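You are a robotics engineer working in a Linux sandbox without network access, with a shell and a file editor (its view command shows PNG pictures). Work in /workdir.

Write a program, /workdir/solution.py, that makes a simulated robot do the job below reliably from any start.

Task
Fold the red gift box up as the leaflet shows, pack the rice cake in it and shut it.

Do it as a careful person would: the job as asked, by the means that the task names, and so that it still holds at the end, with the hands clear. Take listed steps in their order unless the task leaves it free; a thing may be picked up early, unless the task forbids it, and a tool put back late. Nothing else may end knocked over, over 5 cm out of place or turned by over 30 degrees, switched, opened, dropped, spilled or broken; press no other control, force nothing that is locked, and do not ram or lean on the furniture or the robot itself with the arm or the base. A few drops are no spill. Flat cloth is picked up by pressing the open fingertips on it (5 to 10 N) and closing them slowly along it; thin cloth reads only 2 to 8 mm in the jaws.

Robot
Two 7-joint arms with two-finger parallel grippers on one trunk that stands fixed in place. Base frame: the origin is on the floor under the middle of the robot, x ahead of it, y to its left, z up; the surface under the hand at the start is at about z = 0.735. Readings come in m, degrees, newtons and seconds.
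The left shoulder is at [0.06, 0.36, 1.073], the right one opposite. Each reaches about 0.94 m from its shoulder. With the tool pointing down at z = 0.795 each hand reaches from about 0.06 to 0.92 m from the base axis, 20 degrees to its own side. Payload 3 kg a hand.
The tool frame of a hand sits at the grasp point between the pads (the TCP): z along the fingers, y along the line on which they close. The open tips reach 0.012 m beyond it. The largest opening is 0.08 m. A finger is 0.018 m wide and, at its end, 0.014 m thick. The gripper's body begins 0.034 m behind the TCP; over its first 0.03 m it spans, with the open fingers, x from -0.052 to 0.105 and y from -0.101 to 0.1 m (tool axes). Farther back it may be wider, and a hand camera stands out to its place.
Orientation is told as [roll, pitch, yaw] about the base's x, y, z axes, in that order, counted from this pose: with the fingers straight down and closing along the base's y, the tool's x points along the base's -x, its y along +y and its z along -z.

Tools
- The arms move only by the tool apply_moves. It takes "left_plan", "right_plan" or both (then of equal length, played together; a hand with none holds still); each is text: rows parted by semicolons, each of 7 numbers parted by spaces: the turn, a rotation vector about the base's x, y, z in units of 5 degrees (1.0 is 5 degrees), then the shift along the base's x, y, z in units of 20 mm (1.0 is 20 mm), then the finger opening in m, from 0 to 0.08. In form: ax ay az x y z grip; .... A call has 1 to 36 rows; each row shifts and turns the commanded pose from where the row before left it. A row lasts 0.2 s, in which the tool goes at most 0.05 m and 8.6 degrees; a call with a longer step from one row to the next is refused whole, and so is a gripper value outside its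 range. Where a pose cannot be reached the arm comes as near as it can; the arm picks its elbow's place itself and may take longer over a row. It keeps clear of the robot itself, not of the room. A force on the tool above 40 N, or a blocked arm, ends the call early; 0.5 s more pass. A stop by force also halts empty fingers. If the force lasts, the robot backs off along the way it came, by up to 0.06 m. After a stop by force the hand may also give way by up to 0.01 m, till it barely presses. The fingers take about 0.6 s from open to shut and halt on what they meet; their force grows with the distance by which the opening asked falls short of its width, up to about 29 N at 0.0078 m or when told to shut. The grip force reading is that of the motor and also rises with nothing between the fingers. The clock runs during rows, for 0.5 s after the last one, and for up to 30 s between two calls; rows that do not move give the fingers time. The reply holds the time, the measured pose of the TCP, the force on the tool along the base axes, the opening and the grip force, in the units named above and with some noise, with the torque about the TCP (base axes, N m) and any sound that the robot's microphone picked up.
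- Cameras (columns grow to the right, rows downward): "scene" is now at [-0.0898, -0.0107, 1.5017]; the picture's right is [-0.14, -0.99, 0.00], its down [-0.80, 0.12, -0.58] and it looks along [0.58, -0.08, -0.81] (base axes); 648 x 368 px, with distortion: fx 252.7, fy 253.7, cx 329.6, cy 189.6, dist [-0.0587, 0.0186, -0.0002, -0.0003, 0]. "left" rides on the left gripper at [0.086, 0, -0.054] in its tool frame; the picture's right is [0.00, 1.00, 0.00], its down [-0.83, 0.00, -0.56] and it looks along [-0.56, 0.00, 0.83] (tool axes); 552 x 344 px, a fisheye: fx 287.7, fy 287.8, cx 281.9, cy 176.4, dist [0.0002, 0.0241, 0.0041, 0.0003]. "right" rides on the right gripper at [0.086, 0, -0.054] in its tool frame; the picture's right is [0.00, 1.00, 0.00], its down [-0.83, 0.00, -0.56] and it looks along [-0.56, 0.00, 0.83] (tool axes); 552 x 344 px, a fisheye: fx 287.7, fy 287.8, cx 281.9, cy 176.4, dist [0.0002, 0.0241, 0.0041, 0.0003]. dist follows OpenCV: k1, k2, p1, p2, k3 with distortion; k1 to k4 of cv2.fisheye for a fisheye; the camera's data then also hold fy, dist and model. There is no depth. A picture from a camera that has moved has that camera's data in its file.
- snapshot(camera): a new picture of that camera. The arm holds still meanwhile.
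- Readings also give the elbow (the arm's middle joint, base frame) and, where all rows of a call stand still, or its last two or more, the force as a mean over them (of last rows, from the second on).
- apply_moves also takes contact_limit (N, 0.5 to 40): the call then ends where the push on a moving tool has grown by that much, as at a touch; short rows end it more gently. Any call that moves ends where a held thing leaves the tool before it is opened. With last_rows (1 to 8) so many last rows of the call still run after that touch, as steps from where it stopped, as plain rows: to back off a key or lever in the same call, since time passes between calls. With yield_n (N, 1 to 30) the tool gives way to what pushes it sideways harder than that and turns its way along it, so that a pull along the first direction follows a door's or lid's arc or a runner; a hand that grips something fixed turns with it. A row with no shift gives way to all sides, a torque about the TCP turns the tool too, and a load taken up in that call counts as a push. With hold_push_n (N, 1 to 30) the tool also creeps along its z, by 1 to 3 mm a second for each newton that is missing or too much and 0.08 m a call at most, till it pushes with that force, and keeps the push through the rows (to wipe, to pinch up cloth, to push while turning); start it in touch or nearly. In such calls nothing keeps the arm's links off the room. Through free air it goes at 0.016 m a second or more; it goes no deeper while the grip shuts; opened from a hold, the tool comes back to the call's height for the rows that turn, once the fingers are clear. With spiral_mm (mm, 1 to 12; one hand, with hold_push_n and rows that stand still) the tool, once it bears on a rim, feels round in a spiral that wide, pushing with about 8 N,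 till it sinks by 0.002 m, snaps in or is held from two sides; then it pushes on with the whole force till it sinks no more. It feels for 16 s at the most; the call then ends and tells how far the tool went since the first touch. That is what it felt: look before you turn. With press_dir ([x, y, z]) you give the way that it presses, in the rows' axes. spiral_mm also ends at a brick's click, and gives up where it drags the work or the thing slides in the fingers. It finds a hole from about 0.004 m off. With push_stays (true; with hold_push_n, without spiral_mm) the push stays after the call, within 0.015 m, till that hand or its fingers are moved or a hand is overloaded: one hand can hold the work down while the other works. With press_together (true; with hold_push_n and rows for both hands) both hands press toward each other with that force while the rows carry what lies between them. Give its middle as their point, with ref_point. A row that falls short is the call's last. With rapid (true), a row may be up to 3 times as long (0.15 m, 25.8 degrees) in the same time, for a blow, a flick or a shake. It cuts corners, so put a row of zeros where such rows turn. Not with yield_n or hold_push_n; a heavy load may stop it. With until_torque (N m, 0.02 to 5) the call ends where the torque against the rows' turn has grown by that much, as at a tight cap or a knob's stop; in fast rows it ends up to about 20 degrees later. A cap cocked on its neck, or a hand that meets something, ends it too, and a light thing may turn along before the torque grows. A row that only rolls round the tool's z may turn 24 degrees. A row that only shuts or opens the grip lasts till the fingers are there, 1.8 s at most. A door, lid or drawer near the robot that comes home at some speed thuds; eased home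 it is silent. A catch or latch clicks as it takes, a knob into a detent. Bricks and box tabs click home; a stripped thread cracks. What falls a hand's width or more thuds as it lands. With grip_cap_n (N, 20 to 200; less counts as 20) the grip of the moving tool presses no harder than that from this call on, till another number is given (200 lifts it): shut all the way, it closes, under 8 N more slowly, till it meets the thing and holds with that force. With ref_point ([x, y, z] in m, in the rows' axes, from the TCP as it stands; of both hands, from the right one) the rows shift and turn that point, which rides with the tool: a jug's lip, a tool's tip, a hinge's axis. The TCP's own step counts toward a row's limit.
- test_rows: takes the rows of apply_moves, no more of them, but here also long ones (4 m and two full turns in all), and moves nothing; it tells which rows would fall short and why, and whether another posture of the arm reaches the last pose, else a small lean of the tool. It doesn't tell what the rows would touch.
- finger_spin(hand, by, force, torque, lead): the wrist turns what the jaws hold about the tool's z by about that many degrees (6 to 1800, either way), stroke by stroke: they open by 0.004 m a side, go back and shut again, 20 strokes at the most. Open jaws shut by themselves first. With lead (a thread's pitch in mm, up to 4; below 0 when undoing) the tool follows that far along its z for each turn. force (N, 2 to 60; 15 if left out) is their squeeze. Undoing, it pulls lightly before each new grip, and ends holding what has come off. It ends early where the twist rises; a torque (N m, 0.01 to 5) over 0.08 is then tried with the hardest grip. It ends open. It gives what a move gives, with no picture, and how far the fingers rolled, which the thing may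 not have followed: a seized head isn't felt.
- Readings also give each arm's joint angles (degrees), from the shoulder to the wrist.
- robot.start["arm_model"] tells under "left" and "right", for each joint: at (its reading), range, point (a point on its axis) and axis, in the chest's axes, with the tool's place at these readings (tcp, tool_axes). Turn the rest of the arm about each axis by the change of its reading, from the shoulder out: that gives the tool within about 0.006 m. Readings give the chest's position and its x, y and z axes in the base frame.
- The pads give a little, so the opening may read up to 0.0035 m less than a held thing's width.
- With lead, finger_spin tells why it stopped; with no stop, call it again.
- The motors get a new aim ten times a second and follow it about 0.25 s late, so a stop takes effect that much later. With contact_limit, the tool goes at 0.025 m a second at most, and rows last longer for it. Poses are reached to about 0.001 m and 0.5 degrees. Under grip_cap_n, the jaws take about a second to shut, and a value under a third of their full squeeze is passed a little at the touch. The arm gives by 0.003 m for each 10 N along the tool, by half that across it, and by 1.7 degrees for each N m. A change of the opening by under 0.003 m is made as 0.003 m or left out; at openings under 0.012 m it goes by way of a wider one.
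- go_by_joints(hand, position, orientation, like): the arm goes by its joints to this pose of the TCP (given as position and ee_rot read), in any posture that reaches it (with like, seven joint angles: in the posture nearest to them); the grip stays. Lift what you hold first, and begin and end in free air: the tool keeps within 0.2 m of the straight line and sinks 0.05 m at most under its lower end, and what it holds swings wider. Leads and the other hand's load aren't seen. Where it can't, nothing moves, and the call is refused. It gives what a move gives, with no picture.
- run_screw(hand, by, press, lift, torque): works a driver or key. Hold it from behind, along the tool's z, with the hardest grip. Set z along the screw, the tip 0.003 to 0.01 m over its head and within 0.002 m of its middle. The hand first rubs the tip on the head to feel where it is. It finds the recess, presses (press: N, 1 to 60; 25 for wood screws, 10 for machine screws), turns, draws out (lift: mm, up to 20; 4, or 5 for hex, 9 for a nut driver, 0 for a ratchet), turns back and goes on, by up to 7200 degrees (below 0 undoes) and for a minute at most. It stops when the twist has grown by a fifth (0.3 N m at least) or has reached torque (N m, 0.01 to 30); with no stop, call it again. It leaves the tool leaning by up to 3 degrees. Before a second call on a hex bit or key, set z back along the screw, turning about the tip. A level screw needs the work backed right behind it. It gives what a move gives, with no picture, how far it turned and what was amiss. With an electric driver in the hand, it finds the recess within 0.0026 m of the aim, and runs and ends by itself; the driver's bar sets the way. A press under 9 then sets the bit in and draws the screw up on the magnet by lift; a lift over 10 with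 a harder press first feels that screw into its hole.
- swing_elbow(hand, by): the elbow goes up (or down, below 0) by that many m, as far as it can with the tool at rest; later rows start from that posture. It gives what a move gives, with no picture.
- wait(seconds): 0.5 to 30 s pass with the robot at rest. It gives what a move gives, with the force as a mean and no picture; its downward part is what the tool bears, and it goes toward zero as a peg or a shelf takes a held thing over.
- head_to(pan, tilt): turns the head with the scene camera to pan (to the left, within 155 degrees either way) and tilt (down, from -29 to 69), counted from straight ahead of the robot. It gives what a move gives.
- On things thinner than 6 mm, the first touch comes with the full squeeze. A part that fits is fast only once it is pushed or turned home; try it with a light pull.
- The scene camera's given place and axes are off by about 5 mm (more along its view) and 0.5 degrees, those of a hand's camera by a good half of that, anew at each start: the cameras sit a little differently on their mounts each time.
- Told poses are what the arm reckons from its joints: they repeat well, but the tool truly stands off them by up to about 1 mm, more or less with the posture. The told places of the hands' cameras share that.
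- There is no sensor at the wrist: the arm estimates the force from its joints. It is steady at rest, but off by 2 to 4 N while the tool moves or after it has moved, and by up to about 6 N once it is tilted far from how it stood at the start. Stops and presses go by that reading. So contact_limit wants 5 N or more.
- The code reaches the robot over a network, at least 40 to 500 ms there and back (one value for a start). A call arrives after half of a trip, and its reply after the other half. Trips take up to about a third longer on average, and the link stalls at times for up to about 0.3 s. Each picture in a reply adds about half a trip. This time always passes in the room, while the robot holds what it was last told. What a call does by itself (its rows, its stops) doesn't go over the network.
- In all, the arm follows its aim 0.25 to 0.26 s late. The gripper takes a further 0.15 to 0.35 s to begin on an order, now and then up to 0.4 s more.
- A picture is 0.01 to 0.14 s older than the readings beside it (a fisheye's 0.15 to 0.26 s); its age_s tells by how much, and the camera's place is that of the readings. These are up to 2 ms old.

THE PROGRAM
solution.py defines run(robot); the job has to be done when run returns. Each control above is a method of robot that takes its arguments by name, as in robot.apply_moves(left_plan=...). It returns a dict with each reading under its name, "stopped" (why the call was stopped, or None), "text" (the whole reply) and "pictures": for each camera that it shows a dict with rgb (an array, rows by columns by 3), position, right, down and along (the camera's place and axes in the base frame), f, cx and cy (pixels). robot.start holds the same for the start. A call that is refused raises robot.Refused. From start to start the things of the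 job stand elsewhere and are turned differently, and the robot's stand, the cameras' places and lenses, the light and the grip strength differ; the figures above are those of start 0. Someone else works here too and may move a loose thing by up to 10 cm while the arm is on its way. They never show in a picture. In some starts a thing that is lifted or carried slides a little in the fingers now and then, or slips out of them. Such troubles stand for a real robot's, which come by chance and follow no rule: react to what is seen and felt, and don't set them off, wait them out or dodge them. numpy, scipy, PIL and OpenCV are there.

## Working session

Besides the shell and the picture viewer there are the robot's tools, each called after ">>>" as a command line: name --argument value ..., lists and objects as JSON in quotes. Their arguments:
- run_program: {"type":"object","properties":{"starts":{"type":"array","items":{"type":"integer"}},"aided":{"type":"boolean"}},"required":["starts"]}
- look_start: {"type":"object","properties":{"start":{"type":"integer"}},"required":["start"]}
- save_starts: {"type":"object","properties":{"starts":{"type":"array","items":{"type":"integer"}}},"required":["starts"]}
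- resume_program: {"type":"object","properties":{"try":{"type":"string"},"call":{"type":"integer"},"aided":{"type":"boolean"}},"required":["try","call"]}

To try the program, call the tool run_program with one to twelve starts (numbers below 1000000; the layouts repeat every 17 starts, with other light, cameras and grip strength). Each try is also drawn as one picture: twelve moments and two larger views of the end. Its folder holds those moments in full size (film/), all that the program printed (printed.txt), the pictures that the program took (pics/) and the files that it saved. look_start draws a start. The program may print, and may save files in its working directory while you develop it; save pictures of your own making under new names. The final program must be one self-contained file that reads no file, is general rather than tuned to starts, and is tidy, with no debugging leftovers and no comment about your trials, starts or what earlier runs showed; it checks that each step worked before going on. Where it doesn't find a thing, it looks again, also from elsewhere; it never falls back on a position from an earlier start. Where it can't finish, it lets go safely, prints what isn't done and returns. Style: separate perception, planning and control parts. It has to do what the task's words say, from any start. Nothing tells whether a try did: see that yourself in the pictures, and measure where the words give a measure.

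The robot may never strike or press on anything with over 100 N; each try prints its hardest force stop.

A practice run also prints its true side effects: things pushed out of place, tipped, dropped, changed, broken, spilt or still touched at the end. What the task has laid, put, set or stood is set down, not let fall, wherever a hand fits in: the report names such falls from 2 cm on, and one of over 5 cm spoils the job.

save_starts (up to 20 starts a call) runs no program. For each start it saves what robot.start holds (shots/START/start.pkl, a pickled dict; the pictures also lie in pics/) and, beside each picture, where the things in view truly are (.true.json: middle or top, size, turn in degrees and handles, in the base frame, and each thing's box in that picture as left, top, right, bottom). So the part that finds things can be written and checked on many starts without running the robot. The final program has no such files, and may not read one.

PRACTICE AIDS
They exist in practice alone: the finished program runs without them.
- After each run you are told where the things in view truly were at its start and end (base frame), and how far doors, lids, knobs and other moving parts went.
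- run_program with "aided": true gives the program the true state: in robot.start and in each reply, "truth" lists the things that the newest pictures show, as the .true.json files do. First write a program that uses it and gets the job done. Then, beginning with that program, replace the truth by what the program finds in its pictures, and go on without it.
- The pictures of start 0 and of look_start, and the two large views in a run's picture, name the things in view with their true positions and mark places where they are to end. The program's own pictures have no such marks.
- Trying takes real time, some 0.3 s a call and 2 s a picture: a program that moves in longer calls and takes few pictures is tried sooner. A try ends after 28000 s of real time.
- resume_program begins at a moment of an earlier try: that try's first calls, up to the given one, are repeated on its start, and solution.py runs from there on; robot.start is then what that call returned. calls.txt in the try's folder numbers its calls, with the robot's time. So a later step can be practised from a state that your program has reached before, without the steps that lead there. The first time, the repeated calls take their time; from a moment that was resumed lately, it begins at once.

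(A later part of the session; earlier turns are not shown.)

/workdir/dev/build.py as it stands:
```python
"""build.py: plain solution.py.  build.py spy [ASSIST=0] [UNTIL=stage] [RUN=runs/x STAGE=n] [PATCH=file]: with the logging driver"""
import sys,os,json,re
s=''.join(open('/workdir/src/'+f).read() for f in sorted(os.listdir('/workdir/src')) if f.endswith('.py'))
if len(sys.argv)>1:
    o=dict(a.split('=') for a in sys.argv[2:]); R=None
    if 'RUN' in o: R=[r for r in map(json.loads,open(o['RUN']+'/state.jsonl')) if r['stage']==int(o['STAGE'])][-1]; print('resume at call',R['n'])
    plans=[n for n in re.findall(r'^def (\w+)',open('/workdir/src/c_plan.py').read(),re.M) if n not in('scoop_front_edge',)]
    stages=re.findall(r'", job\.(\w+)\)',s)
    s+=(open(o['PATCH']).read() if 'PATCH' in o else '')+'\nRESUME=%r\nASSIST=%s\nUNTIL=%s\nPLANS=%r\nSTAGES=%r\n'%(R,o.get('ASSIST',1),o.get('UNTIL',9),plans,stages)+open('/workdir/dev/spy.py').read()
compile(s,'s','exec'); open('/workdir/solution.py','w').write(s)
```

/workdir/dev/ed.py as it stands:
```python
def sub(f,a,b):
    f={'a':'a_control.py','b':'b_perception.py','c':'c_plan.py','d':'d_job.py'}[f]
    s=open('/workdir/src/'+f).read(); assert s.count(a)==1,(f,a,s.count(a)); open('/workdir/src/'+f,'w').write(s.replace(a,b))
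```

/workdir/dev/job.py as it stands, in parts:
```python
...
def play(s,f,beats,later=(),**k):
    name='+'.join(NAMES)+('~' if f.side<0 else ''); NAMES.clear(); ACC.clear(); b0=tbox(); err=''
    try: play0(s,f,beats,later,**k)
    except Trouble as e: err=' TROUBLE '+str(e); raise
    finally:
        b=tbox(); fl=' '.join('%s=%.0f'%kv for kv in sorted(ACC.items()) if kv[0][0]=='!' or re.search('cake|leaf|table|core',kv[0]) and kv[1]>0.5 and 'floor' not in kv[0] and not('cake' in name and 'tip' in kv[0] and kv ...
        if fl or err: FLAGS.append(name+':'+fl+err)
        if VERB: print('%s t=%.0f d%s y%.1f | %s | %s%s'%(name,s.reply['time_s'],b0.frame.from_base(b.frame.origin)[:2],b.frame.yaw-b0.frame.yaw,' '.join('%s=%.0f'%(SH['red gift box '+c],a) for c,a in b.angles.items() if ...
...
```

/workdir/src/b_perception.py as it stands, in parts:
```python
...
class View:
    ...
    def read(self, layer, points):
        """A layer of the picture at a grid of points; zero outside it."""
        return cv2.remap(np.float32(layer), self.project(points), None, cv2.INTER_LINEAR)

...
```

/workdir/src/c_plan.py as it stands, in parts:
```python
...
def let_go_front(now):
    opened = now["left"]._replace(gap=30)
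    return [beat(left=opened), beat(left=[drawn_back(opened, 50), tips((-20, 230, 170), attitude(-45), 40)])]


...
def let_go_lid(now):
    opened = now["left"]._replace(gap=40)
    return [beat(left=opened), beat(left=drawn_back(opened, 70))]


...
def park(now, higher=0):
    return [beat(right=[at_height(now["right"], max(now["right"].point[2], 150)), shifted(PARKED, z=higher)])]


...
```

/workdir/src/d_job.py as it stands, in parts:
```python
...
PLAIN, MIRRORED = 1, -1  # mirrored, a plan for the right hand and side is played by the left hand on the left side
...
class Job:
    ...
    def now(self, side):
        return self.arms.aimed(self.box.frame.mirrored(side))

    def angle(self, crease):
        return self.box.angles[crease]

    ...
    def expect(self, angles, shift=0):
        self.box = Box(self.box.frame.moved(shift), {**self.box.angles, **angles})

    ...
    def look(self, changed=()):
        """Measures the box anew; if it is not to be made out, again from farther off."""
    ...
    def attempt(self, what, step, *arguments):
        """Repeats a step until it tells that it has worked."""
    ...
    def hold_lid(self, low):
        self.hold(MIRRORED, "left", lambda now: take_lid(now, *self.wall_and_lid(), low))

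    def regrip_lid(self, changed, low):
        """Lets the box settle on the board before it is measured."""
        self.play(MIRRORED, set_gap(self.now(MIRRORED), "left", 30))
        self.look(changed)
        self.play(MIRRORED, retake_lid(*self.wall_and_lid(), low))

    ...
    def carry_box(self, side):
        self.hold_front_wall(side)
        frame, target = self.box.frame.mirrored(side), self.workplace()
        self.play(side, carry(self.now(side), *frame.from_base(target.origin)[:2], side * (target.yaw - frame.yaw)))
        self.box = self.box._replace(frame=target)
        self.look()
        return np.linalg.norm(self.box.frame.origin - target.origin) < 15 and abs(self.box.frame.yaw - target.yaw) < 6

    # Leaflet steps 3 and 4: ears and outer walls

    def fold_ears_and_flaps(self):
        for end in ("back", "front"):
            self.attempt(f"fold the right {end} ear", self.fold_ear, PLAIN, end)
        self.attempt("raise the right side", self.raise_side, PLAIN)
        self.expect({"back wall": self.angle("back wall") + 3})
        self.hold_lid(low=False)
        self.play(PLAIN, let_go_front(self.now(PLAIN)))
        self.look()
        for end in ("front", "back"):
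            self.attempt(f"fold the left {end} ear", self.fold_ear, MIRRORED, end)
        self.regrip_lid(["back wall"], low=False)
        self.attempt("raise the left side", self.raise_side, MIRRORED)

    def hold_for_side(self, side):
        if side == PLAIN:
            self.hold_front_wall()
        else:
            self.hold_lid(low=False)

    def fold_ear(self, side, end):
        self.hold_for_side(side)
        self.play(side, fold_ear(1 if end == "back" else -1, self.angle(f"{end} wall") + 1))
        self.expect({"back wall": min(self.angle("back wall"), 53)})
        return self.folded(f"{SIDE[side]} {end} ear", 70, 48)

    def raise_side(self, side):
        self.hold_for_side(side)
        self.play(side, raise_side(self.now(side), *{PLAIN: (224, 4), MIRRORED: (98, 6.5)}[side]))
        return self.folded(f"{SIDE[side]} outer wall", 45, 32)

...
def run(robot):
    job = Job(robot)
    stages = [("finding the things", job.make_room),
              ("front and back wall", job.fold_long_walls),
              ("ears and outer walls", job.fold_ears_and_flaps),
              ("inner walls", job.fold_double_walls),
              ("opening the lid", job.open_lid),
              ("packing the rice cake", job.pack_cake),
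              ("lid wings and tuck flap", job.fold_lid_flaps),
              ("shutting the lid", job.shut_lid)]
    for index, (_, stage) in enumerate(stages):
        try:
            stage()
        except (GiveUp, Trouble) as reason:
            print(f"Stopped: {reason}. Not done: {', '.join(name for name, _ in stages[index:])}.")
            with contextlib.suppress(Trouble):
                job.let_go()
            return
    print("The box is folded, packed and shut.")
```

```bash
cd /workdir && grep -A22 -E "^[0-9]+ carry " runs/091_start621/out.txt | sed -E 's/cake\[[^|]*//' | cut -c1-150; export OMP_NUM_THREADS=1 OPENBLAS_NUM_THREADS=1; python3 - <<'E'
exec(open('/workdir/dev/ed.py').read())
sub('d','''    # Leaflet steps 3 and 4: ears and outer walls

    def fold_ears_and_flaps(self):
        for end in ("back", "front"):
            self.attempt(f"fold the right {end} ear", self.fold_ear, PLAIN, end)
        self.attempt("raise the right side", self.raise_side, PLAIN)
        self.expect({"back wall": self.angle("back wall") + 3})
        self.hold_lid(low=False)
        self.play(PLAIN, let_go_front(self.now(PLAIN)))
        self.look()
        for end in ("front", "back"):
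            self.attempt(f"fold the left {end} ear", self.fold_ear, MIRRORED, end)
        self.regrip_lid(["back wall"], low=False)
        self.attempt("raise the left side", self.raise_side, MIRRORED)

''','''    # Leaflet steps 3 and 4: ears and outer walls

    def fold_ears(self):
        for end in ("back", "front"):
            self.attempt(f"fold the right {end} ear", self.fold_ear, PLAIN, end)
        self.change_hold_to_lid()
        for end in ("front", "back"):
            self.attempt(f"fold the left {end} ear", self.fold_ear, MIRRORED, end)
        self.play(MIRRORED, let_go_lid(self.now(MIRRORED)))
        self.play(PLAIN, park(self.now(PLAIN)))
        self.look(["back wall", "front wall"])

    def raise_outer_walls(self):
        self.attempt("raise the right side", self.raise_side, PLAIN)
        self.expect({"back wall": self.angle("back wall") + 3})
        self.change_hold_to_lid()
        self.attempt("raise the left side", self.raise_side, MIRRORED)

    def change_hold_to_lid(self):
        self.hold_lid(low=False)
        self.play(PLAIN, let_go_front(self.now(PLAIN)))
        self.look()

''')
sub('d','''              ("ears and outer walls", job.fold_ears_and_flaps),
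''','''              ("ears", job.fold_ears),
              ("outer walls", job.raise_outer_walls),
''')
E
NOISE=1 python3 dev/job.py -v 9 2>&1 | grep -A32 -E "^carry " | cut -c1-170
```

```text
63 carry t=91 d[ 72. -70.] y2 t0 | B=57 | l[ 1. -0. -1.] g2.7/41 r[-1.  1.  0.] g76.0/0 
    look 66 0.4s guess[0. 0. 0.] got[ 1. -1.  0.]  
67 fold_ear t=98 d[-1.  2.] y-0 t0 | B=48 rbe=71 | l[ 2. -1.  0.] g2.7/41 r[-0.  2. -2.] g40.3/0 
    look 70 1.0s guess[ 1. -2.  0.] got[-0.  0. -0.]  
72 fold_ear t=107 d[ 0. -0.] y0 t0 | rfe=71 | l[ 1. -0.  3.] g2.7/41 r[-0.  0. -2.] g40.3/0 HOP
    look 75 1.0s guess[-0.  0. -0.] got[-0. -0. -0.]  
76 raise_side t=115 d[-1. -1.] y0 t0 | ro=45 | l[ 2.  0. -1.] g2.7/41 r[-1.  0. -3.] g44.1/0 
    look 79 0.9s guess[ 1.  1. -0.] got[-0.  1. -1.]  
81 take_lid~ t=124 d[ 0. -1.] y1 t0 | B=53 | l[ 1. -0.  1.] g2.7/42 r[-4.  3. -3.] g2.7/41 HOP
82 let_go_front t=127 d[ 1. -0.] y-0 t0 |  | l[ 2. -0.  1.] g39.9/0 r[-3.  2. -3.] g2.7/42 
    look 85 0.3s guess[-1.  0.  0.] got[-1.  1.  0.]  
87 fold_ear~ t=136 d[ 1. -1.] y-0 t0 | F=58 lfe=66 | l[ 2. -0. -1.] g39.9/0 r[-1.  1. -2.] g2.7/41 HOP
    look 90 0.8s guess[-1.  1.  0.] got[-1. -1.  0.]  
91 fold_ear~ t=143 d[1. 1.] y-0 t0 | lbe=78 | l[2. 1. 0.] g39.9/0 r[-2.  2. -2.] g2.7/41 
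    look 94 0.6s guess[-1. -1.  0.] got[-1. -0.  0.]  
95 set_gap~ t=146 d[1. 0.] y-0 t0 |  | l[1. 1. 0.] g39.9/0 r[-2.  2. -2.] g29.6/0 
    look 98 0.7s guess[-1. -0.  0.] got[-1. -0.  0.]  
99 retake_lid~ t=148 d[1. 1.] y-0 t1 |  | l[0. 1. 0.] g39.9/0 r[-2.  2. -2.] g2.7/41 
101 raise_side~ t=157 d[1. 1.] y-0 t0 | lo=46 | l[ 2.  1. -0.] g43.7/0 r[-1.  1. -3.] g2.7/41 HOP
    look 104 0.8s guess[-1. -1.  0.] got[-1.  0.  0.]  
105 swing_lid~ t=160 d[-4.  1.] y-0 t0 | B=80 Lid=4 | l[ 1.  1. -0.] g43.7/0 r[-1.  3. -3.] g2.7/41 
    look 108 0.5s guess[-1. -1.  0.] got[-0. -1. -0.]  
110 bar_side~ t=170 d[14.  0.] y-2 t0 | F=85 B=88 Lid=-1 lfe=90 lbe=90 lo=90 lt=90 rbe=76 ro=24 | l[-2. 10. 18.] g0.0/31 r[ 4. -1. -4.] g3.0/40 
carry t=85 d[ 82. -67.] y4.8 |  | F/Ltip+=32 F/Ltip-=32
      look: off [-0. -1.] 0 
fold_ear t=91 d[0. 1.] y0.3 | rbe=69 | !Lblack/Rbody=12 F/Ltip+=33 F/Ltip-=33 Rtip-/rbe=7
      look: off [ 0. -1.] -0 B=63(53)
fold_ear t=100 d[-1. -0.] y-0.3 | rfe=72 | F/Ltip+=33 F/Ltip-=33 HSr=1
      look: off [-0. -0.] -0 B=64(53)
take_lid~ t=106 d[-0.  0.] y-0.0 |  | F/Ltip+=32 F/Ltip-=32 HSr=1 Lid/Rtip+=27 Lid/Rtip-=29 Rtip+/rw=6
let_go_front t=109 d[0. 0.] y-0.2 | F=65 | F/Ltip+=32 F/Ltip-=32 Lid/Rtip+=26 Lid/Rtip-=27 Rtip+/rw=6
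      look: off [-1. -0.] 0 
fold_ear~ t=117 d[-0. -0.] y0.1 | lfe=70 | HSl=1 Lid/Rtip+=30 Lid/Rtip-=30 Rtip+/rw=8
      look: off [-1.  1.] 0 B=63(53) rfe=71(66) rbe=68(62)
fold_ear~ t=123 d[ 0. -0.] y0.0 | lbe=72 | Lbody/lw=7 Lid/Rtip+=30 Lid/Rtip-=31 Rtip+/rw=8 Rtip-/rw=6
      look: off [ 0. -1.] 0 B=63(53)
let_go_lid~ t=125 d[0. 0.] y-0.0 |  | Lid/Rtip+=26 Lid/Rtip-=27 Rtip+/rw=6
park t=130 d[ 0. -0.] y0.0 |  | 
      look: off [-0.  1.] 0 
take_front_wall t=134 d[ 1. -0.] y-0.1 |  | F/Ltip+=32 F/Ltip-=32
raise_side t=141 d[0. 0.] y-0.0 | ro=43 rt=7 | F/Ltip+=32 F/Ltip-=33
      look: off [-0.  2.] -0 rt=7(0)
take_lid~ t=146 d[-0.  0.] y-0.1 | B=66 | F/Ltip+=32 F/Ltip-=32 Lid/Rtip+=26 Lid/Rtip-=27 Rtip+/rw=6
let_go_front t=149 d[-0.  0.] y-0.1 |  | F/Ltip+=32 F/Ltip-=32 Lid/Rtip+=26 Lid/Rtip-=27 Rtip+/rw=6
      look: off [-1.  0.] 0 
raise_side~ t=158 d[1. 0.] y-0.2 | lo=44 lt=6 | HSl=1 Lid/Rtip+=28 Lid/Rtip-=29 Rtip+/rw=7 Rtip-/rw=6
      look: off [-0. -1.] -0 lt=6(-0)
swing_lid~ t=160 d[-7.  0.] y0.0 | B=77 Lid=10 rbe=70 ro=41 | Lid/Rtip+=30 Lid/Rtip-=29
      look: off [-3.  1.] 0 Lid=10(4)
bar_side~ t=169 d[14.  0.] y-2.2 | F=84 B=85 Lid=3 lfe=90 lbe=90 lo=91 lt=86 li=4 rfe=75 rbe=77 ro=35 | F/Lshank+=9 Lbody/li=8 Lbody/lt=10 Lid/Rtip+=34 Lid/Rtip-=31 Rtip+
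let_go_lid~ t=171 d[ 1. -0.] y0.2 | B=81 rfe=77 rbe=73 ro=38 | Lbody/li=8 Lbody/lt=10 Lid/Rtip+=34 Lid/Rtip-=26
park t=176 d[ 1. -0.] y0.2 | B=78 rbe=71 ro=41 | Lbody/li=10 Lbody/lt=13
      look: off [1. 0.] -2 B=78(85) li=5(0) rfe=77(71) ro=41(18)
roll_side t=186 d[2. 0.] y0.2 | F=82 lo=87 lt=88 rfe=89 rbe=88 ro=88 rt=87 ri=54 | Lbody/li=10 Lbody/lt=13
seat_side t=187 d[ 0. -0.] y0.0 | rt=81 ri=82 | Lbody/li=11 Lbody/lt=12 Rtip-/ro=7
squeeze_side t=190 d[ 1. 14.] y-0.0 | B=83 lt=93 li=12 ro=86 rt=143 ri=75 | F/Lbody=12 F/Lshank+=22 Lbody/li=16 Lbody/lt=17 Rtip+/rfe=61 Rtip+/ri=6 Rtip-/ri=63 Rtip-/ro=1
```

```bash
cd /workdir && export OMP_NUM_THREADS=1 OPENBLAS_NUM_THREADS=1; (NOISE=1 python3 dev/job.py 0 1 2 3 4 5 6 7 8 > /tmp/o1.txt 2>&1 &) ; NOISE=1 python3 dev/job.py 9 10 11 12 13 14 15 16 > /tmp/o2.txt 2>&1; sleep 60; cat /tmp/o1.txt /tmp/o2.txt | grep -v "^The box" | sed -E "s/'take_wings[^']*'//; s/'take_ridge[^']*'//; s/':Ltip[^']*'//" | cut -c1-260
```

```text
== 0 t=423 [ 461. -161.] F=87 B=88 Lid=93 T=86 []
== 1 t=388 [ 459. -158.] F=87 B=88 Lid=92 T=86 [, 'fold_ear:!Lblack/Rbody=12']
== 2 t=392 [ 453. -162.] F=87 B=88 Lid=93 T=86 [, 'carry_cake+release_cake+lay_cake:B/cake=1']
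== 3 t=384 [ 447. -176.] F=87 B=88 Lid=93 T=86 []
== 4 t=393 [ 461. -229.] F=87 B=88 Lid=93 T=86 []
Trying to fold the right double wall: stopped in row 7: force on the tool passed its limit (left hand).
Trying to fold the right double wall: it has not worked yet.
Trying to fold the right double wall: it has not worked yet.
Stopped: could not fold the right double wall. Not done: inner walls, opening the lid, packing the rice cake, lid wings and tuck flap, shutting the lid.
== 5 t=237 [ 471. -262.] F=88 B=87 Lid=3 T=-0 [, 'leave_side: TROUBLE stopped in row 7: force on the tool passed its limit (left hand)', 'roll_side: TROUBLE stopped in row 9: force on the tool passed its limit (right hand)', 'roll_side: TROUBLE stopped in row 
== 6 t=389 [ 462. -211.] F=87 B=88 Lid=93 T=86 []
== 7 t=417 [548. -42.] F=87 B=88 Lid=93 T=86 []
Trying to fold the right double wall: stopped in row 7: force on the tool passed its limit (left hand).
Trying to fold the right double wall: it has not worked yet.
Trying to fold the right double wall: it has not worked yet.
Stopped: could not fold the right double wall. Not done: inner walls, opening the lid, packing the rice cake, lid wings and tuck flap, shutting the lid.
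== 9 t=239 [ 476. -187.] F=87 B=86 Lid=3 T=-0 [, 'fold_ear:!Lblack/Rbody=12', 'leave_side: TROUBLE stopped in row 7: force on the tool passed its limit (left hand)', 'roll_side: TROUBLE stopped in row 4: force on the tool passed its limit (right hand)', 'roll_
== 10 t=388 [ 464. -188.] F=87 B=88 Lid=92 T=86 [, 'set_lid~:B/cake=1']
Trying to fold the right double wall: stopped in row 7: force on the tool passed its limit (left hand).
Trying to fold the right double wall: it has not worked yet.
Trying to fold the right double wall: it has not worked yet.
Stopped: could not fold the right double wall. Not done: inner walls, opening the lid, packing the rice cake, lid wings and tuck flap, shutting the lid.
== 11 t=242 [ 469. -143.] F=88 B=86 Lid=2 T=-0 [, 'fold_ear:!Lblack/Rbody=12', 'leave_side: TROUBLE stopped in row 7: force on the tool passed its limit (left hand)', 'roll_side: TROUBLE stopped in row 9: force on the tool passed its limit (right hand)', 'roll
== 12 t=371 [ 465. -207.] F=87 B=88 Lid=93 T=86 []
== 13 t=387 [ 464. -189.] F=87 B=88 Lid=93 T=86 []
== 14 t=399 [ 460. -161.] F=87 B=88 Lid=93 T=86 [, 'carry_cake+release_cake+lay_cake:B/cake=1']
== 15 t=384 [ 449. -206.] F=87 B=88 Lid=93 T=86 [, 'carry_cake+release_cake+lay_cake:B/cake=6']
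== 16 t=381 [ 461. -161.] F=87 B=88 Lid=93 T=86 []
```

```bash
cd /workdir && export OMP_NUM_THREADS=1 OPENBLAS_NUM_THREADS=1; (NOISE=1 python3 dev/job.py -v 11 > /tmp/o1.txt 2>&1 &) ; NOISE=1 python3 dev/job.py -v 13 > /tmp/o2.txt 2>&1; for f in /tmp/o1.txt /tmp/o2.txt; do grep -m1 -A10 "^bar_side" $f | cut -c1-230; echo; done; grep -h -m1 -A8 "bar_side" runs/091_start621/out.txt runs/091_start613/out.txt | sed -E 's/cake\[[^|]*//' | cut -c1-170
```

```text
bar_side~ t=172 d[14. -1.] y-2.3 | F=83 B=87 Lid=3 lfe=90 lbe=90 lo=91 lt=86 li=4 rfe=73 rbe=78 ro=34 | F/Lshank+=11 F/Ltip+=7 Lbody/li=8 Lbody/lt=9 Lid/Rtip+=35 Lid/Rtip-=31 Rtip-/rw=7
let_go_lid~ t=174 d[ 1. -0.] y0.3 | B=81 rfe=75 rbe=73 ro=38 | Lbody/li=8 Lbody/lt=10 Lid/Rtip+=34 Lid/Rtip-=26
park t=178 d[ 1. -0.] y0.2 | B=78 rbe=72 ro=41 | Lbody/li=10 Lbody/lt=13
      look: off [ 2. -0.] -2 B=78(85) rfe=77(67) ro=41(18)
roll_side t=188 d[2. 0.] y0.2 | lo=87 rfe=89 rbe=88 ro=88 rt=86 ri=55 | Lbody/li=11 Lbody/lt=13
seat_side t=190 d[ 0. -0.] y-0.1 | rt=80 ri=83 | Lbody/li=11 Lbody/lt=12 Rtip-/ro=7
squeeze_side t=193 d[1. 9.] y-0.1 | B=81 lbe=90 lo=91 lt=93 ro=86 rt=142 ri=72 | F/Lshank+=9 Lbody/li=25 Lbody/lt=23 Rtip+/rfe=39 Rtip-/ri=62 Rtip-/ro=9
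press_side+squeeze_side+squeeze_side t=194 d[-0.  1.] y-0.0 | lt=95 li=10 | Lbody/li=28 Rtip+/rfe=26 Rtip-/ri=44
leave_side t=199 d[ -0. -13.] y-0.0 | B=85 lfe=88 lo=84 lt=85 li=14 rt=150 ri=99 | F/Lbody=37 Lbody/li=25 Rtip+/rfe=28 Rtip-/ri=44 TROUBLE stopped in row 7: force on the tool passed its limit (left hand)
 t=200 d[1. 1.] y0.3 | lt=87 ri=102 | F/Lbody=21 Rtip+/rfe=11 Rtip-/ri=9
Trying to fold the right double wall: stopped in row 7: force on the tool passed its limit (left hand).

bar_side~ t=173 d[14. -0.] y-2.0 | F=83 B=86 Lid=6 lfe=90 lbe=90 lo=91 lt=86 li=4 rbe=72 ro=24 | F/Lshank+=11 F/Ltip+=7 Lbody/li=8 Lbody/lt=10 Lid/Rtip+=35 Lid/Rtip-=31 Rtip-/rw=6
let_go_lid~ t=175 d[ 1. -0.] y0.4 | B=81 rfe=70 rbe=68 ro=29 | Lbody/li=8 Lbody/lt=9 Lid/Rtip+=34 Lid/Rtip-=26
park t=180 d[ 2. -0.] y0.3 | B=78 rfe=74 ro=36 | Lbody/li=10 Lbody/lt=13
      look: off [ 2. -1.] -1 B=78(85) Lid=5(0) li=4(0) rfe=74(65) ro=36(18)
roll_side t=190 d[2. 0.] y0.1 | lo=88 rfe=88 rbe=88 ro=88 rt=85 ri=57 | Lbody/li=10 Lbody/lt=13
seat_side t=191 d[ 0. -0.] y0.0 | rt=79 ri=86 | Lbody/li=10 Lbody/lt=12 Rtip-/ro=6
squeeze_side t=193 d[ 0. -0.] y0.0 | F=83 rt=90 ri=91 | Lbody/li=10 Lbody/lt=11 Rtip+/ri=16 Rtip-/ro=11
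press_side+squeeze_side+squeeze_side t=195 d[0. 0.] y0.1 | F=84 | Lbody/li=10 Lbody/lt=13 Rtip+/ri=34 Rtip-/ro=35
leave_side t=198 d[ 0. -0.] y0.0 | F=86 B=84 lo=85 lt=92 | Lbody/li=10 Lbody/lt=9 Rtip+/ri=33 Rtip-/ro=33
      look: off [3. 0.] -0 lo=85(89) lt=92(86) rt=90(82) ri=90(98)
take_lid~ t=205 d[ 1. -1.] y0.3 | lo=81 lt=95 | Lbody/li=8 Lbody/lt=9 Lid/Rtip+=25 Lid/Rtip-=27 Rtip+/rw=7

110 bar_side~ t=170 d[14.  0.] y-2 t0 | F=85 B=88 Lid=-1 lfe=90 lbe=90 lo=90 lt=90 rbe=76 ro=24 | l[-2. 10. 18.] g0.0/31 r[ 4. -1. -4.] g3.0/40 
111 let_go_lid~ t=173 d[16. -1.] y-2 t0 |  | l[ 1.  6. 15.] g0.0/32 r[-2.  4. -3.] g39.9/0 
112 park t=177 d[16. -1.] y-2 t0 |  | l[ 0.  4. 15.] g0.0/32 r[-2.  5. -3.] g39.9/0 
    look 115 1.7s guess[-1.  1.  2.] got[-2. -0. -0.]  
118 roll_side t=191 d[ 3. -1.] y0 t0 | B=83 rfe=89 rbe=89 ro=88 rt=92 ri=52 | l[ 1.  4. 16.] g0.0/31 r[-1.  1. -2.] g47.9/0 HOP
119 seat_side t=192 d[ 3. -2.] y0 t0 | ri=71 | l[ 1.  1. 16.] g0.0/32 r[-0.  6. -1.] g24.7/3 
120 squeeze_side t=194 d[ 3. -3.] y0 t0 | ro=90 rt=69 ri=111 | l[ 2.  2. 17.] g0.0/32 r[-1. -4.  3.] g9.1/24 
121 press_side+squeeze_side t=197 d[ 3. -2.] y0 t0 | B=85 rt=83 ri=97 | l[ 3.  2. 16.] g0.0/32 r[ -5. -10.  27.] g9.5/24 heard: click
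122 squeeze_side t=199 d[ 3. -1.] y0 t0 | F=88 B=88 rt=90 ri=90 | l[ 0.  3. 17.] g0.0/31 r[-2. -2. -3.] g9.5/41 
--
109 bar_side~ t=232 d[12. -1.] y-3 t0 | F=86 B=88 Lid=1 lfe=90 lbe=90 lo=90 lt=90 ro=17 | l[-6. 12. 17.] g0.0/32 r[ 1. -1.  3.] g2.9/44 
110 let_go_lid~ t=235 d[14. -3.] y-3 t0 | B=83 | l[-5.  8. 15.] g0.0/32 r[-1.  2.  0.] g39.9/0 
111 park t=240 d[15. -3.] y-3 t0 |  | l[-4.  5. 14.] g0.0/32 r[-2.  1. -0.] g39.9/0 
    look 114 1.7s guess[0. 3. 3.] got[-1. -0.  1.]  
116 roll_side t=255 d[ 4. -1.] y0 t0 | F=84 rfe=74 ro=29 rt=23 | l[-3.  1. 12.] g0.0/32 r[-1.  1. -0.] g48.1/0 
117 seat_side t=256 d[ 4. -1.] y0 t0 | rfe=78 ro=26 | l[-3.  3. 13.] g0.0/32 r[-1.  0. -1.] g24.1/0 
118 squeeze_side t=258 d[ 4. -1.] y0 t0 | rfe=90 | l[-3.  3. 13.] g0.0/32 r[-1.  0. -1.] g6.3/0 
119 leave_side t=263 d[ 4. -1.] y0 t0 | rfe=73 | l[-1.  5. 13.] g0.0/32 r[-1.  2. -0.] g40.3/0 
    look 122 2.5s guess[-5.  1. -0.] got[-1.  0.  1.] rt-12 
```

```bash
cd /workdir && python3 dev/wrap.py; python3 dev/build.py spy ASSIST=0
```

```text
(no output)
```

>>> run_program --starts '[629,630,631,632,633,634,636,637,639,642,644,645]' --aided true

```text
start 629: the program ran to its end; ended at 472 s after 258 calls; force stops 1, the hardest at 40 N; side effects: none; picture: runs/092_start629/film.png
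truly, at the start (base frame, m): red gift box middle [0.386, -0.191, 0.745], turned -89.0 degrees; rice cake middle [0.488, 0.083, 0.765], turned -3.0 degrees; red gift box inside top [0.39, -0.191, 0.747], turned -89.0 degrees; red gift box right inner wall middle [0.39, -0.384, 0.745], turned to -0.0 degrees (shut 90.0, open 0.0); red gift box right wall top middle [0.389, -0.352, 0.745], turned to -0.0 degrees (shut 90.0, open 0.0); red gift box right back ear middle [0.462, -0.305, 0.745], turned to 0.0 degrees (shut 90.0, open 0.0); red gift box right outer wall middle [0.388, -0.319, 0.745], turned to 0.0 degrees (shut 90.0, open 0.0); red gift box right lid wing middle [0.538, -0.297, 0.745], turned to 0.0 degrees (shut 90.0, open 0.0); red gift box left lid wing middle [0.534, -0.08, 0.745], turned to 0.0 degrees (shut 90.0, open 0.0); red gift box right front ear middle [0.314, -0.308, 0.745], turned to -0.0 degrees (shut 90.0, open 0.0); gift box leaflet middle [0.749, -0.184, 0.877], turned -89.0 degrees; red gift box left back ear middle [0.458, -0.075, 0.745], turned to 0.0 degrees (shut 90.0, open 0.0); red gift box back wall middle [0.462, -0.19, 0.745], turned to -0.0 degrees (shut 90.0, open 0.0); red gift box left inner wall middle [0.382, 0.001, 0.745], turned to -0.0 degrees (shut 90.0, open 0.0); red gift box tuck flap middle [0.607, -0.187, 0.745], turned to -0.0 degrees (shut 90.0, open 0.0); red gift box left wall top middle [0.383, -0.031, 0.745], turned to -0.0 degrees (shut 90.0, open 0.0)
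truly, at the end (base frame, m): red gift box left wall top middle [0.459, -0.166, 0.805], turned to 86.3 degrees (shut 90.0, open 0.0); red gift box right wall top middle [0.455, -0.357, 0.804], turned to 88.9 degrees (shut 90.0, open 0.0); red gift box left outer wall middle [0.459, -0.163, 0.775], turned to 89.5 degrees (shut 90.0, open 0.0); red gift box right outer wall middle [0.455, -0.36, 0.775], turned to 89.5 degrees (shut 90.0, open 0.0); red gift box left inner wall middle [0.459, -0.17, 0.776], turned to 93.0 degrees (shut 90.0, open 0.0); red gift box right inner wall middle [0.455, -0.353, 0.776], turned to 90.4 degrees (shut 90.0, open 0.0); red gift box lid middle [0.458, -0.262, 0.803], turned to 91.5 degrees (shut 90.0, open 0.0); gift box work board middle [0.571, -0.188, 0.739], turned -89.0 degrees; red gift box front wall middle [0.41, -0.26, 0.775], turned to 89.5 degrees (shut 90.0, open 0.0); gift box leaflet middle [0.75, -0.184, 0.877], turned -89.0 degrees
truly, parts that move: red gift box right inner wall turns from 90 (shut) to 0 (open) degrees: -0 at the start, -0 to 100.1 on the way, 90.4 at the end; red gift box right wall top turns from 90 (shut) to 0 (open) degrees: -0 at the start, -0 to 92 on the way, 88.9 at the end; red gift box right back ear turns from 90 (shut) to 0 (open) degrees: 0 at the start, 0 to 90 on the way, 89.4 at the end; red gift box right outer wall turns from 90 (shut) to 0 (open) degrees: 0 at the start, 0 to 90.4 on the way, 89.5 at the end; red gift box right lid wing turns from 90 (shut) to 0 (open) degrees: 0 at the start, -0.6 to 108.2 on the way, 88.9 at the end; red gift box left lid wing turns from 90 (shut) to 0 (open) degrees: 0 at the start, 0 to 114 on the way, 88.9 at the end; red gift box right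 front ear turns from 90 (shut) to 0 (open) degrees: -0 at the start, -0 to 90 on the way, 89.4 at the end; red gift box left back ear turns from 90 (shut) to 0 (open) degrees: 0 at the start, 0 to 90.5 on the way, 89.4 at the end
The box is folded, packed and shut.

start 630: the program ran to its end; ended at 505 s after 264 calls; force stops 1, the hardest at 43 N; side effects: none; picture: runs/092_start630/film.png
truly, at the start (base frame, m): red gift box middle [0.425, -0.085, 0.745], turned -91.0 degrees; rice cake middle [0.563, 0.227, 0.761], turned 50.0 degrees; red gift box inside top [0.429, -0.085, 0.747], turned -91.0 degrees; red gift box left inner wall middle [0.427, 0.108, 0.745], turned to -0.0 degrees (shut 90.0, open 0.0); red gift box left wall top middle [0.427, 0.076, 0.745], turned to -0.0 degrees (shut 90.0, open 0.0); red gift box left back ear middle [0.501, 0.029, 0.745], turned to 0.0 degrees (shut 90.0, open 0.0); red gift box left outer wall middle [0.427, 0.043, 0.745], turned to 0.0 degrees (shut 90.0, open 0.0); red gift box left lid wing middle [0.576, 0.022, 0.745], turned to 0.0 degrees (shut 90.0, open 0.0); red gift box right lid wing middle [0.574, -0.195, 0.745], turned to 0.0 degrees (shut 90.0, open 0.0); gift box leaflet middle [0.789, -0.089, 0.877], turned -91.0 degrees; red gift box left front ear middle [0.352, 0.031, 0.745], turned to -0.0 degrees (shut 90.0, open 0.0); red gift box right back ear middle [0.499, -0.201, 0.745], turned to 0.0 degrees (shut 90.0, open 0.0); red gift box tuck flap middle [0.646, -0.087, 0.745], turned to -0.0 degrees (shut 90.0, open 0.0); red gift box lid middle [0.576, -0.086, 0.745], turned to -0.0 degrees (shut 90.0, open 0.0); red gift box right inner wall middle [0.423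, -0.278, 0.745], turned to -0.0 degrees (shut 90.0, open 0.0); red gift box right wall top middle [0.424, -0.246, 0.745], turned to -0.0 degrees (shut 90.0, open 0.0)
truly, at the end (base frame, m): red gift box left wall top middle [0.487, -0.045, 0.804], turned to 93.4 degrees (shut 90.0, open 0.0); red gift box right wall top middle [0.482, -0.235, 0.805], turned to 81.4 degrees (shut 90.0, open 0.0); red gift box left outer wall middle [0.487, -0.042, 0.775], turned to 89.5 degrees (shut 90.0, open 0.0); red gift box right outer wall middle [0.482, -0.239, 0.775], turned to 89.6 degrees (shut 90.0, open 0.0); red gift box left lid wing middle [0.489, -0.053, 0.781], turned to 88.9 degrees (shut 90.0, open 0.0); red gift box right inner wall middle [0.482, -0.232, 0.777], turned to 97.8 degrees (shut 90.0, open 0.0); red gift box left inner wall middle [0.487, -0.049, 0.775], turned to 85.9 degrees (shut 90.0, open 0.0); red gift box lid middle [0.485, -0.14, 0.803], turned to 91.5 degrees (shut 90.0, open 0.0); red gift box front wall middle [0.438, -0.139, 0.775], turned to 89.5 degrees (shut 90.0, open 0.0); gift box work board middle [0.611, -0.087, 0.739], turned -91.0 degrees; gift box leaflet middle [0.789, -0.088, 0.877], turned -91.0 degrees
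truly, parts that move: red gift box left inner wall turns from 90 (shut) to 0 (open) degrees: -0 at the start, -0 to 108.9 on the way, 85.9 at the end; red gift box left wall top turns from 90 (shut) to 0 (open) degrees: -0 at the start, -0.3 to 98.2 on the way, 93.4 at the end; red gift box left back ear turns from 90 (shut) to 0 (open) degrees: 0 at the start, 0 to 95.7 on the way, 89.4 at the end; red gift box left outer wall turns from 90 (shut) to 0 (open) degrees: 0 at the start, 0 to 90.5 on the way, 89.5 at the end; red gift box left lid wing turns from 90 (shut) to 0 (open) degrees: 0 at the start, 0 to 116.1 on the way, 88.9 at the end; red gift box right lid wing turns from 90 (shut) to 0 (open) degrees: 0 at the start, -0.8 to 105 on the way, 88.9 at the end; red gift box left front ear turns from 90 (shut) to 0 (open) degrees: -0 at the start, -0 to 90.3 on the way, 89.4 at the end; red gift box right back ear turns from 90 (shut) to 0 (open) degrees: 0 at the start, -0.1 to 90 on the way, 89.4 at the end
Trying to fold the right double wall: it has not worked yet.
The box is folded, packed and shut.

start 631: the program ran to its end; ended at 559 s after 262 calls; force stops 1, the hardest at 42 N; side effects: none; picture: runs/092_start631/film.png
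truly, at the start (base frame, m): red gift box middle [0.37, -0.021, 0.745], turned -90.0 degrees; rice cake middle [0.546, 0.253, 0.765], turned -139.0 degrees; red gift box inside top [0.374, -0.021, 0.747], turned -90.0 degrees; gift box leaflet middle [0.734, -0.019, 0.877], turned -90.0 degrees; red gift box left inner wall middle [0.369, 0.172, 0.745], turned to -0.0 degrees (shut 90.0, open 0.0); red gift box tuck flap middle [0.591, -0.02, 0.745], turned to -0.0 degrees (shut 90.0, open 0.0); red gift box right lid wing middle [0.52, -0.128, 0.745], turned to 0.0 degrees (shut 90.0, open 0.0); red gift box left lid wing middle [0.52, 0.088, 0.745], turned to 0.0 degrees (shut 90.0, open 0.0); red gift box left wall top middle [0.37, 0.14, 0.745], turned to -0.0 degrees (shut 90.0, open 0.0); gift box work board middle [0.555, -0.02, 0.739], turned -90.0 degrees; red gift box left back ear middle [0.444, 0.095, 0.745], turned to 0.0 degrees (shut 90.0, open 0.0); red gift box lid middle [0.521, -0.02, 0.745], turned to -0.0 degrees (shut 90.0, open 0.0); red gift box left outer wall middle [0.37, 0.107, 0.745], turned to 0.0 degrees (shut 90.0, open 0.0); red gift box right back ear middle [0.445, -0.135, 0.745], turned to 0.0 degrees (shut 90.0, open 0.0); red gift box back wall middle [0.446, -0.02, 0.745], turned to -0.0 degrees (shut 90.0, open 0.0); red gift box left front ear middle [0.295, 0.094, 0.745], turned to -0.0 degrees (shut 90.0, open 0.0)
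truly, at the end (base frame, m): red gift box right wall top middle [0.369, -0.234, 0.805], turned to 84.1 degrees (shut 90.0, open 0.0); red gift box left wall top middle [0.408, -0.048, 0.805], turned to 81.6 degrees (shut 90.0, open 0.0); red gift box right outer wall middle [0.368, -0.237, 0.775], turned to 89.5 degrees (shut 90.0, open 0.0); red gift box left outer wall middle [0.409, -0.044, 0.775], turned to 89.6 degrees (shut 90.0, open 0.0); red gift box left inner wall middle [0.407, -0.051, 0.777], turned to 97.7 degrees (shut 90.0, open 0.0); red gift box right inner wall middle [0.37, -0.23, 0.776], turned to 95.1 degrees (shut 90.0, open 0.0); gift box work board middle [0.555, -0.02, 0.739], turned -90.0 degrees; red gift box lid middle [0.389, -0.141, 0.803], turned to 91.5 degrees (shut 90.0, open 0.0); red gift box front wall middle [0.343, -0.131, 0.775], turned to 89.5 degrees (shut 90.0, open 0.0); gift box leaflet middle [0.734, -0.019, 0.877], turned -90.0 degrees
truly, parts that move: red gift box left inner wall turns from 90 (shut) to 0 (open) degrees: -0 at the start, -0 to 107.6 on the way, 97.7 at the end; red gift box tuck flap turns from 90 (shut) to 0 (open) degrees: -0 at the start, -1.5 to 121 on the way, 88 at the end; red gift box right lid wing turns from 90 (shut) to 0 (open) degrees: 0 at the start, -0.7 to 90.7 on the way, 88.9 at the end; red gift box left lid wing turns from 90 (shut) to 0 (open) degrees: 0 at the start, 0 to 125.5 on the way, 88.9 at the end; red gift box left wall top turns from 90 (shut) to 0 (open) degrees: -0 at the start, -0.3 to 97.6 on the way, 81.6 at the end; red gift box left back ear turns from 90 (shut) to 0 (open) degrees: 0 at the start, 0 to 93.4 on the way, 89.4 at the end; red gift box lid turns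 from 90 (shut) to 0 (open) degrees: -0 at the start, -51.7 to 91.5 on the way, 91.5 at the end; red gift box left outer wall turns from 90 (shut) to 0 (open) degrees: 0 at the start, 0 to 90.7 on the way, 89.6 at the end
Trying to guide the wings into the box: it has not worked yet.
Trying to guide the wings into the box: it has not worked yet.
The box is folded, packed and shut.

start 632: the program ran to its end; ended at 476 s after 258 calls; force stops 0; side effects: none; picture: runs/092_start632/film.png
truly, at the start (base frame, m): red gift box middle [0.409, -0.23, 0.745], turned -88.0 degrees; rice cake middle [0.55, 0.029, 0.765], turned -34.0 degrees; red gift box inside top [0.413, -0.23, 0.747], turned -88.0 degrees; red gift box left lid wing middle [0.556, -0.117, 0.745], turned to 0.0 degrees (shut 90.0, open 0.0); red gift box right back ear middle [0.487, -0.343, 0.745], turned to 0.0 degrees (shut 90.0, open 0.0); red gift box right lid wing middle [0.562, -0.334, 0.745], turned to 0.0 degrees (shut 90.0, open 0.0); red gift box right inner wall middle [0.415, -0.423, 0.745], turned to -0.0 degrees (shut 90.0, open 0.0); red gift box right wall top middle [0.414, -0.391, 0.745], turned to -0.0 degrees (shut 90.0, open 0.0); red gift box right outer wall middle [0.413, -0.358, 0.745], turned to 0.0 degrees (shut 90.0, open 0.0); gift box leaflet middle [0.773, -0.219, 0.877], turned -88.0 degrees; red gift box left back ear middle [0.48, -0.113, 0.745], turned to 0.0 degrees (shut 90.0, open 0.0); red gift box left inner wall middle [0.404, -0.037, 0.745], turned to -0.0 degrees (shut 90.0, open 0.0); red gift box left wall top middle [0.405, -0.069, 0.745], turned to -0.0 degrees (shut 90.0, open 0.0); red gift box back wall middle [0.485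, -0.228, 0.745], turned to -0.0 degrees (shut 90.0, open 0.0); red gift box right front ear middle [0.338, -0.347, 0.745], turned to -0.0 degrees (shut 90.0, open 0.0); red gift box tuck flap middle [0.63, -0.223, 0.745], turned to -0.0 degrees (shut 90.0, open 0.0)
truly, at the end (base frame, m): red gift box left wall top middle [0.446, -0.08, 0.805], turned to 83.2 degrees (shut 90.0, open 0.0); red gift box right wall top middle [0.443, -0.27, 0.804], turned to 89.0 degrees (shut 90.0, open 0.0); red gift box right outer wall middle [0.443, -0.273, 0.775], turned to 89.5 degrees (shut 90.0, open 0.0); red gift box left outer wall middle [0.446, -0.076, 0.775], turned to 89.6 degrees (shut 90.0, open 0.0); red gift box left inner wall middle [0.446, -0.083, 0.777], turned to 96.0 degrees (shut 90.0, open 0.0); red gift box right inner wall middle [0.443, -0.266, 0.776], turned to 90.3 degrees (shut 90.0, open 0.0); red gift box lid middle [0.446, -0.175, 0.803], turned to 91.5 degrees (shut 90.0, open 0.0); red gift box front wall middle [0.398, -0.174, 0.775], turned to 89.8 degrees (shut 90.0, open 0.0); gift box work board middle [0.594, -0.225, 0.739], turned -88.0 degrees; gift box leaflet middle [0.773, -0.22, 0.877], turned -88.0 degrees
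truly, parts that move: red gift box left lid wing turns from 90 (shut) to 0 (open) degrees: 0 at the start, 0 to 111.1 on the way, 88.9 at the end; red gift box right back ear turns from 90 (shut) to 0 (open) degrees: 0 at the start, -0.1 to 90 on the way, 89.4 at the end; red gift box right lid wing turns from 90 (shut) to 0 (open) degrees: 0 at the start, -0.6 to 112.1 on the way, 88.9 at the end; red gift box right inner wall turns from 90 (shut) to 0 (open) degrees: -0 at the start, -0 to 108.1 on the way, 90.3 at the end; red gift box right wall top turns from 90 (shut) to 0 (open) degrees: -0 at the start, -0 to 92.1 on the way, 89 at the end; red gift box right outer wall turns from 90 (shut) to 0 (open) degrees: 0 at the start, 0 to 90.4 on the way, 89.5 at the end; red gift box left back ear turns from 90 (shut) to 0 (open) degrees: 0 at the start, 0 to 90.4 on the way, 89.4 at the end; red gift box left inner wall turns from 90 (shut) to 0 (open) degrees: -0 at the start, -0 to 109.2 on the way, 96 at the end
The box is folded, packed and shut.

start 633: the program ran to its end; ended at 544 s after 248 calls; force stops 0; side effects: none; picture: runs/092_start633/film.png
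truly, at the start (base frame, m): red gift box middle [0.376, -0.14, 0.745], turned -86.0 degrees; rice cake middle [0.486, 0.136, 0.765], turned -11.0 degrees; red gift box inside top [0.38, -0.14, 0.747], turned -86.0 degrees; red gift box right back ear middle [0.457, -0.25, 0.745], turned to 0.0 degrees (shut 90.0, open 0.0); red gift box right lid wing middle [0.532, -0.239, 0.745], turned to 0.0 degrees (shut 90.0, open 0.0); red gift box right outer wall middle [0.383, -0.268, 0.745], turned to 0.0 degrees (shut 90.0, open 0.0); red gift box right wall top middle [0.385, -0.301, 0.745], turned to -0.0 degrees (shut 90.0, open 0.0); red gift box right inner wall middle [0.387, -0.333, 0.745], turned to -0.0 degrees (shut 90.0, open 0.0); red gift box back wall middle [0.452, -0.136, 0.745], turned to -0.0 degrees (shut 90.0, open 0.0); red gift box lid middle [0.526, -0.131, 0.745], turned to -0.0 degrees (shut 90.0, open 0.0); gift box work board middle [0.56, -0.129, 0.739], turned -86.0 degrees; red gift box tuck flap middle [0.596, -0.127, 0.745], turned to -0.0 degrees (shut 90.0, open 0.0); red gift box right front ear middle [0.308, -0.26, 0.745], turned to -0.0 degrees (shut 90.0, open 0.0); gift box leaflet middle [0.739, -0.118, 0.877], turned -86.0 degrees; red gift box front wall middle [0.3, -0.145, 0.745], turned to 0.0 degrees (shut 90.0, open 0.0); red gift box left lid wing middle [0.519, -0.023, 0.745], turned to 0.0 degrees (shut 90.0, open 0.0)
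truly, at the end (base frame, m): red gift box middle [0.508, -0.213, 0.745], turned -109.0 degrees; rice cake middle [0.5, -0.213, 0.769], turned 73.0 degrees; red gift box inside top [0.512, -0.214, 0.747], turned -109.0 degrees; red gift box right wall top middle [0.476, -0.303, 0.804], turned to 93.2 degrees (shut 90.0, open 0.0); red gift box right lid wing middle [0.476, -0.295, 0.813], turned to 88.1 degrees (shut 90.0, open 0.0); red gift box left wall top middle [0.54, -0.123, 0.804], turned to 91.8 degrees (shut 90.0, open 0.0); red gift box left lid wing middle [0.535, -0.129, 0.813], turned to 88.1 degrees (shut 90.0, open 0.0); red gift box right outer wall middle [0.475, -0.306, 0.775], turned to 89.5 degrees (shut 90.0, open 0.0); red gift box left outer wall middle [0.541, -0.12, 0.775], turned to 89.5 degrees (shut 90.0, open 0.0); red gift box right inner wall middle [0.477, -0.299, 0.775], turned to 86.1 degrees (shut 90.0, open 0.0); red gift box left front ear middle [0.514, -0.114, 0.774], turned to 89.4 degrees (shut 90.0, open 0.0); red gift box left inner wall middle [0.538, -0.127, 0.776], turned to 87.5 degrees (shut 90.0, open 0.0); gift box leaflet middle [0.739, -0.118, 0.877], turned -86.0 degrees; gift box work board middle [0.561, -0.129, 0.739], turned -86.0 degrees; red gift box tuck flap middle [0.461, -0.196, 0.87], turned to 3.1 degrees (shut 90.0, open 0.0); red gift box lid middle [0.516, -0.216, 0.83], turned to 54.5 degrees (shut 90.0, open 0.0)
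truly, parts that move: red gift box right back ear turns from 90 (shut) to 0 (open) degrees: 0 at the start, -0.1 to 89.8 on the way, 89.4 at the end; red gift box right lid wing turns from 90 (shut) to 0 (open) degrees: 0 at the start, -1.3 to 99.1 on the way, 88.1 at the end; red gift box right outer wall turns from 90 (shut) to 0 (open) degrees: 0 at the start, 0 to 90.4 on the way, 89.5 at the end; red gift box right wall top turns from 90 (shut) to 0 (open) degrees: -0 at the start, -0 to 95 on the way, 93.2 at the end; red gift box right inner wall turns from 90 (shut) to 0 (open) degrees: -0 at the start, -0 to 109.5 on the way, 86.1 at the end; red gift box back wall turns from 90 (shut) to 0 (open) degrees: -0 at the start, -0 to 97.8 on the way, 90.5 at the end; red gift box lid turns from 90 (shut) to 0 (open) degrees: -0 at the start, -51.9 to 91.4 on the way, 54.5 at the end; red gift box tuck flap turns from 90 (shut) to 0 (open) degrees: -0 at the start, -23.7 to 80.6 on the way, 3.1 at the end
The box is folded, packed and shut.

start 634: the program ran to its end; ended at 460 s after 251 calls; force stops 0; side effects: none; picture: runs/092_start634/film.png
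truly, at the start (base frame, m): red gift box middle [0.464, -0.135, 0.745], turned -88.0 degrees; rice cake middle [0.605, 0.141, 0.765], turned 11.0 degrees; red gift box inside top [0.468, -0.135, 0.747], turned -88.0 degrees; red gift box left inner wall middle [0.457, 0.058, 0.745], turned to -0.0 degrees (shut 90.0, open 0.0); red gift box left back ear middle [0.534, -0.017, 0.745], turned to 0.0 degrees (shut 90.0, open 0.0); red gift box right inner wall middle [0.472, -0.328, 0.745], turned to -0.0 degrees (shut 90.0, open 0.0); red gift box left wall top middle [0.458, 0.026, 0.745], turned to -0.0 degrees (shut 90.0, open 0.0); red gift box left lid wing middle [0.61, -0.021, 0.745], turned to 0.0 degrees (shut 90.0, open 0.0); red gift box right wall top middle [0.471, -0.296, 0.745], turned to -0.0 degrees (shut 90.0, open 0.0); red gift box left outer wall middle [0.459, -0.007, 0.745], turned to 0.0 degrees (shut 90.0, open 0.0); red gift box right back ear middle [0.543, -0.247, 0.745], turned to 0.0 degrees (shut 90.0, open 0.0); red gift box right outer wall middle [0.469, -0.263, 0.745], turned to 0.0 degrees (shut 90.0, open 0.0); red gift box right lid wing middle [0.618, -0.237, 0.745], turned to 0.0 degrees (shut 90.0, open 0.0); red gift box right front ear middle [0.394, -0.253, 0.745], turned to -0.0 degrees (shut 90.0, open 0.0); red gift box left front ear middle [0.385, -0.023, 0.745], turned to -0.0 degrees (shut 90.0, open 0.0); red gift box back wall middle [0.54, -0.132, 0.745], turned to -0.0 degrees (shut 90.0, open 0.0)
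truly, at the end (base frame, m): red gift box left wall top middle [0.475, -0.071, 0.805], turned to 83.5 degrees (shut 90.0, open 0.0); red gift box right wall top middle [0.48, -0.261, 0.805], turned to 85.5 degrees (shut 90.0, open 0.0); red gift box left outer wall middle [0.475, -0.068, 0.775], turned to 89.6 degrees (shut 90.0, open 0.0); red gift box right outer wall middle [0.48, -0.265, 0.775], turned to 89.5 degrees (shut 90.0, open 0.0); red gift box left inner wall middle [0.475, -0.075, 0.777], turned to 95.8 degrees (shut 90.0, open 0.0); red gift box right inner wall middle [0.48, -0.258, 0.776], turned to 93.8 degrees (shut 90.0, open 0.0); red gift box lid middle [0.478, -0.166, 0.803], turned to 91.4 degrees (shut 90.0, open 0.0); red gift box front wall middle [0.431, -0.168, 0.775], turned to 89.5 degrees (shut 90.0, open 0.0); gift box work board middle [0.649, -0.128, 0.739], turned -88.0 degrees; gift box leaflet middle [0.828, -0.121, 0.877], turned -88.0 degrees
truly, parts that move: red gift box left inner wall turns from 90 (shut) to 0 (open) degrees: -0 at the start, -0 to 109 on the way, 95.8 at the end; red gift box left back ear turns from 90 (shut) to 0 (open) degrees: 0 at the start, 0 to 91 on the way, 89.4 at the end; red gift box right inner wall turns from 90 (shut) to 0 (open) degrees: -0 at the start, -0 to 111.1 on the way, 93.8 at the end; red gift box left wall top turns from 90 (shut) to 0 (open) degrees: -0 at the start, -0.3 to 98.1 on the way, 83.5 at the end; red gift box left lid wing turns from 90 (shut) to 0 (open) degrees: 0 at the start, 0 to 115.6 on the way, 89 at the end; red gift box right wall top turns from 90 (shut) to 0 (open) degrees: -0 at the start, -0 to 92.4 on the way, 85.5 at the end; red gift box left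 outer wall turns from 90 (shut) to 0 (open) degrees: 0 at the start, 0 to 90.5 on the way, 89.6 at the end; red gift box right back ear turns from 90 (shut) to 0 (open) degrees: 0 at the start, -0.1 to 89.9 on the way, 89.4 at the end
The box is folded, packed and shut.

start 636: the program ran to its end; ended at 574 s after 276 calls; force stops 0; side effects: none; picture: runs/092_start636/film.png
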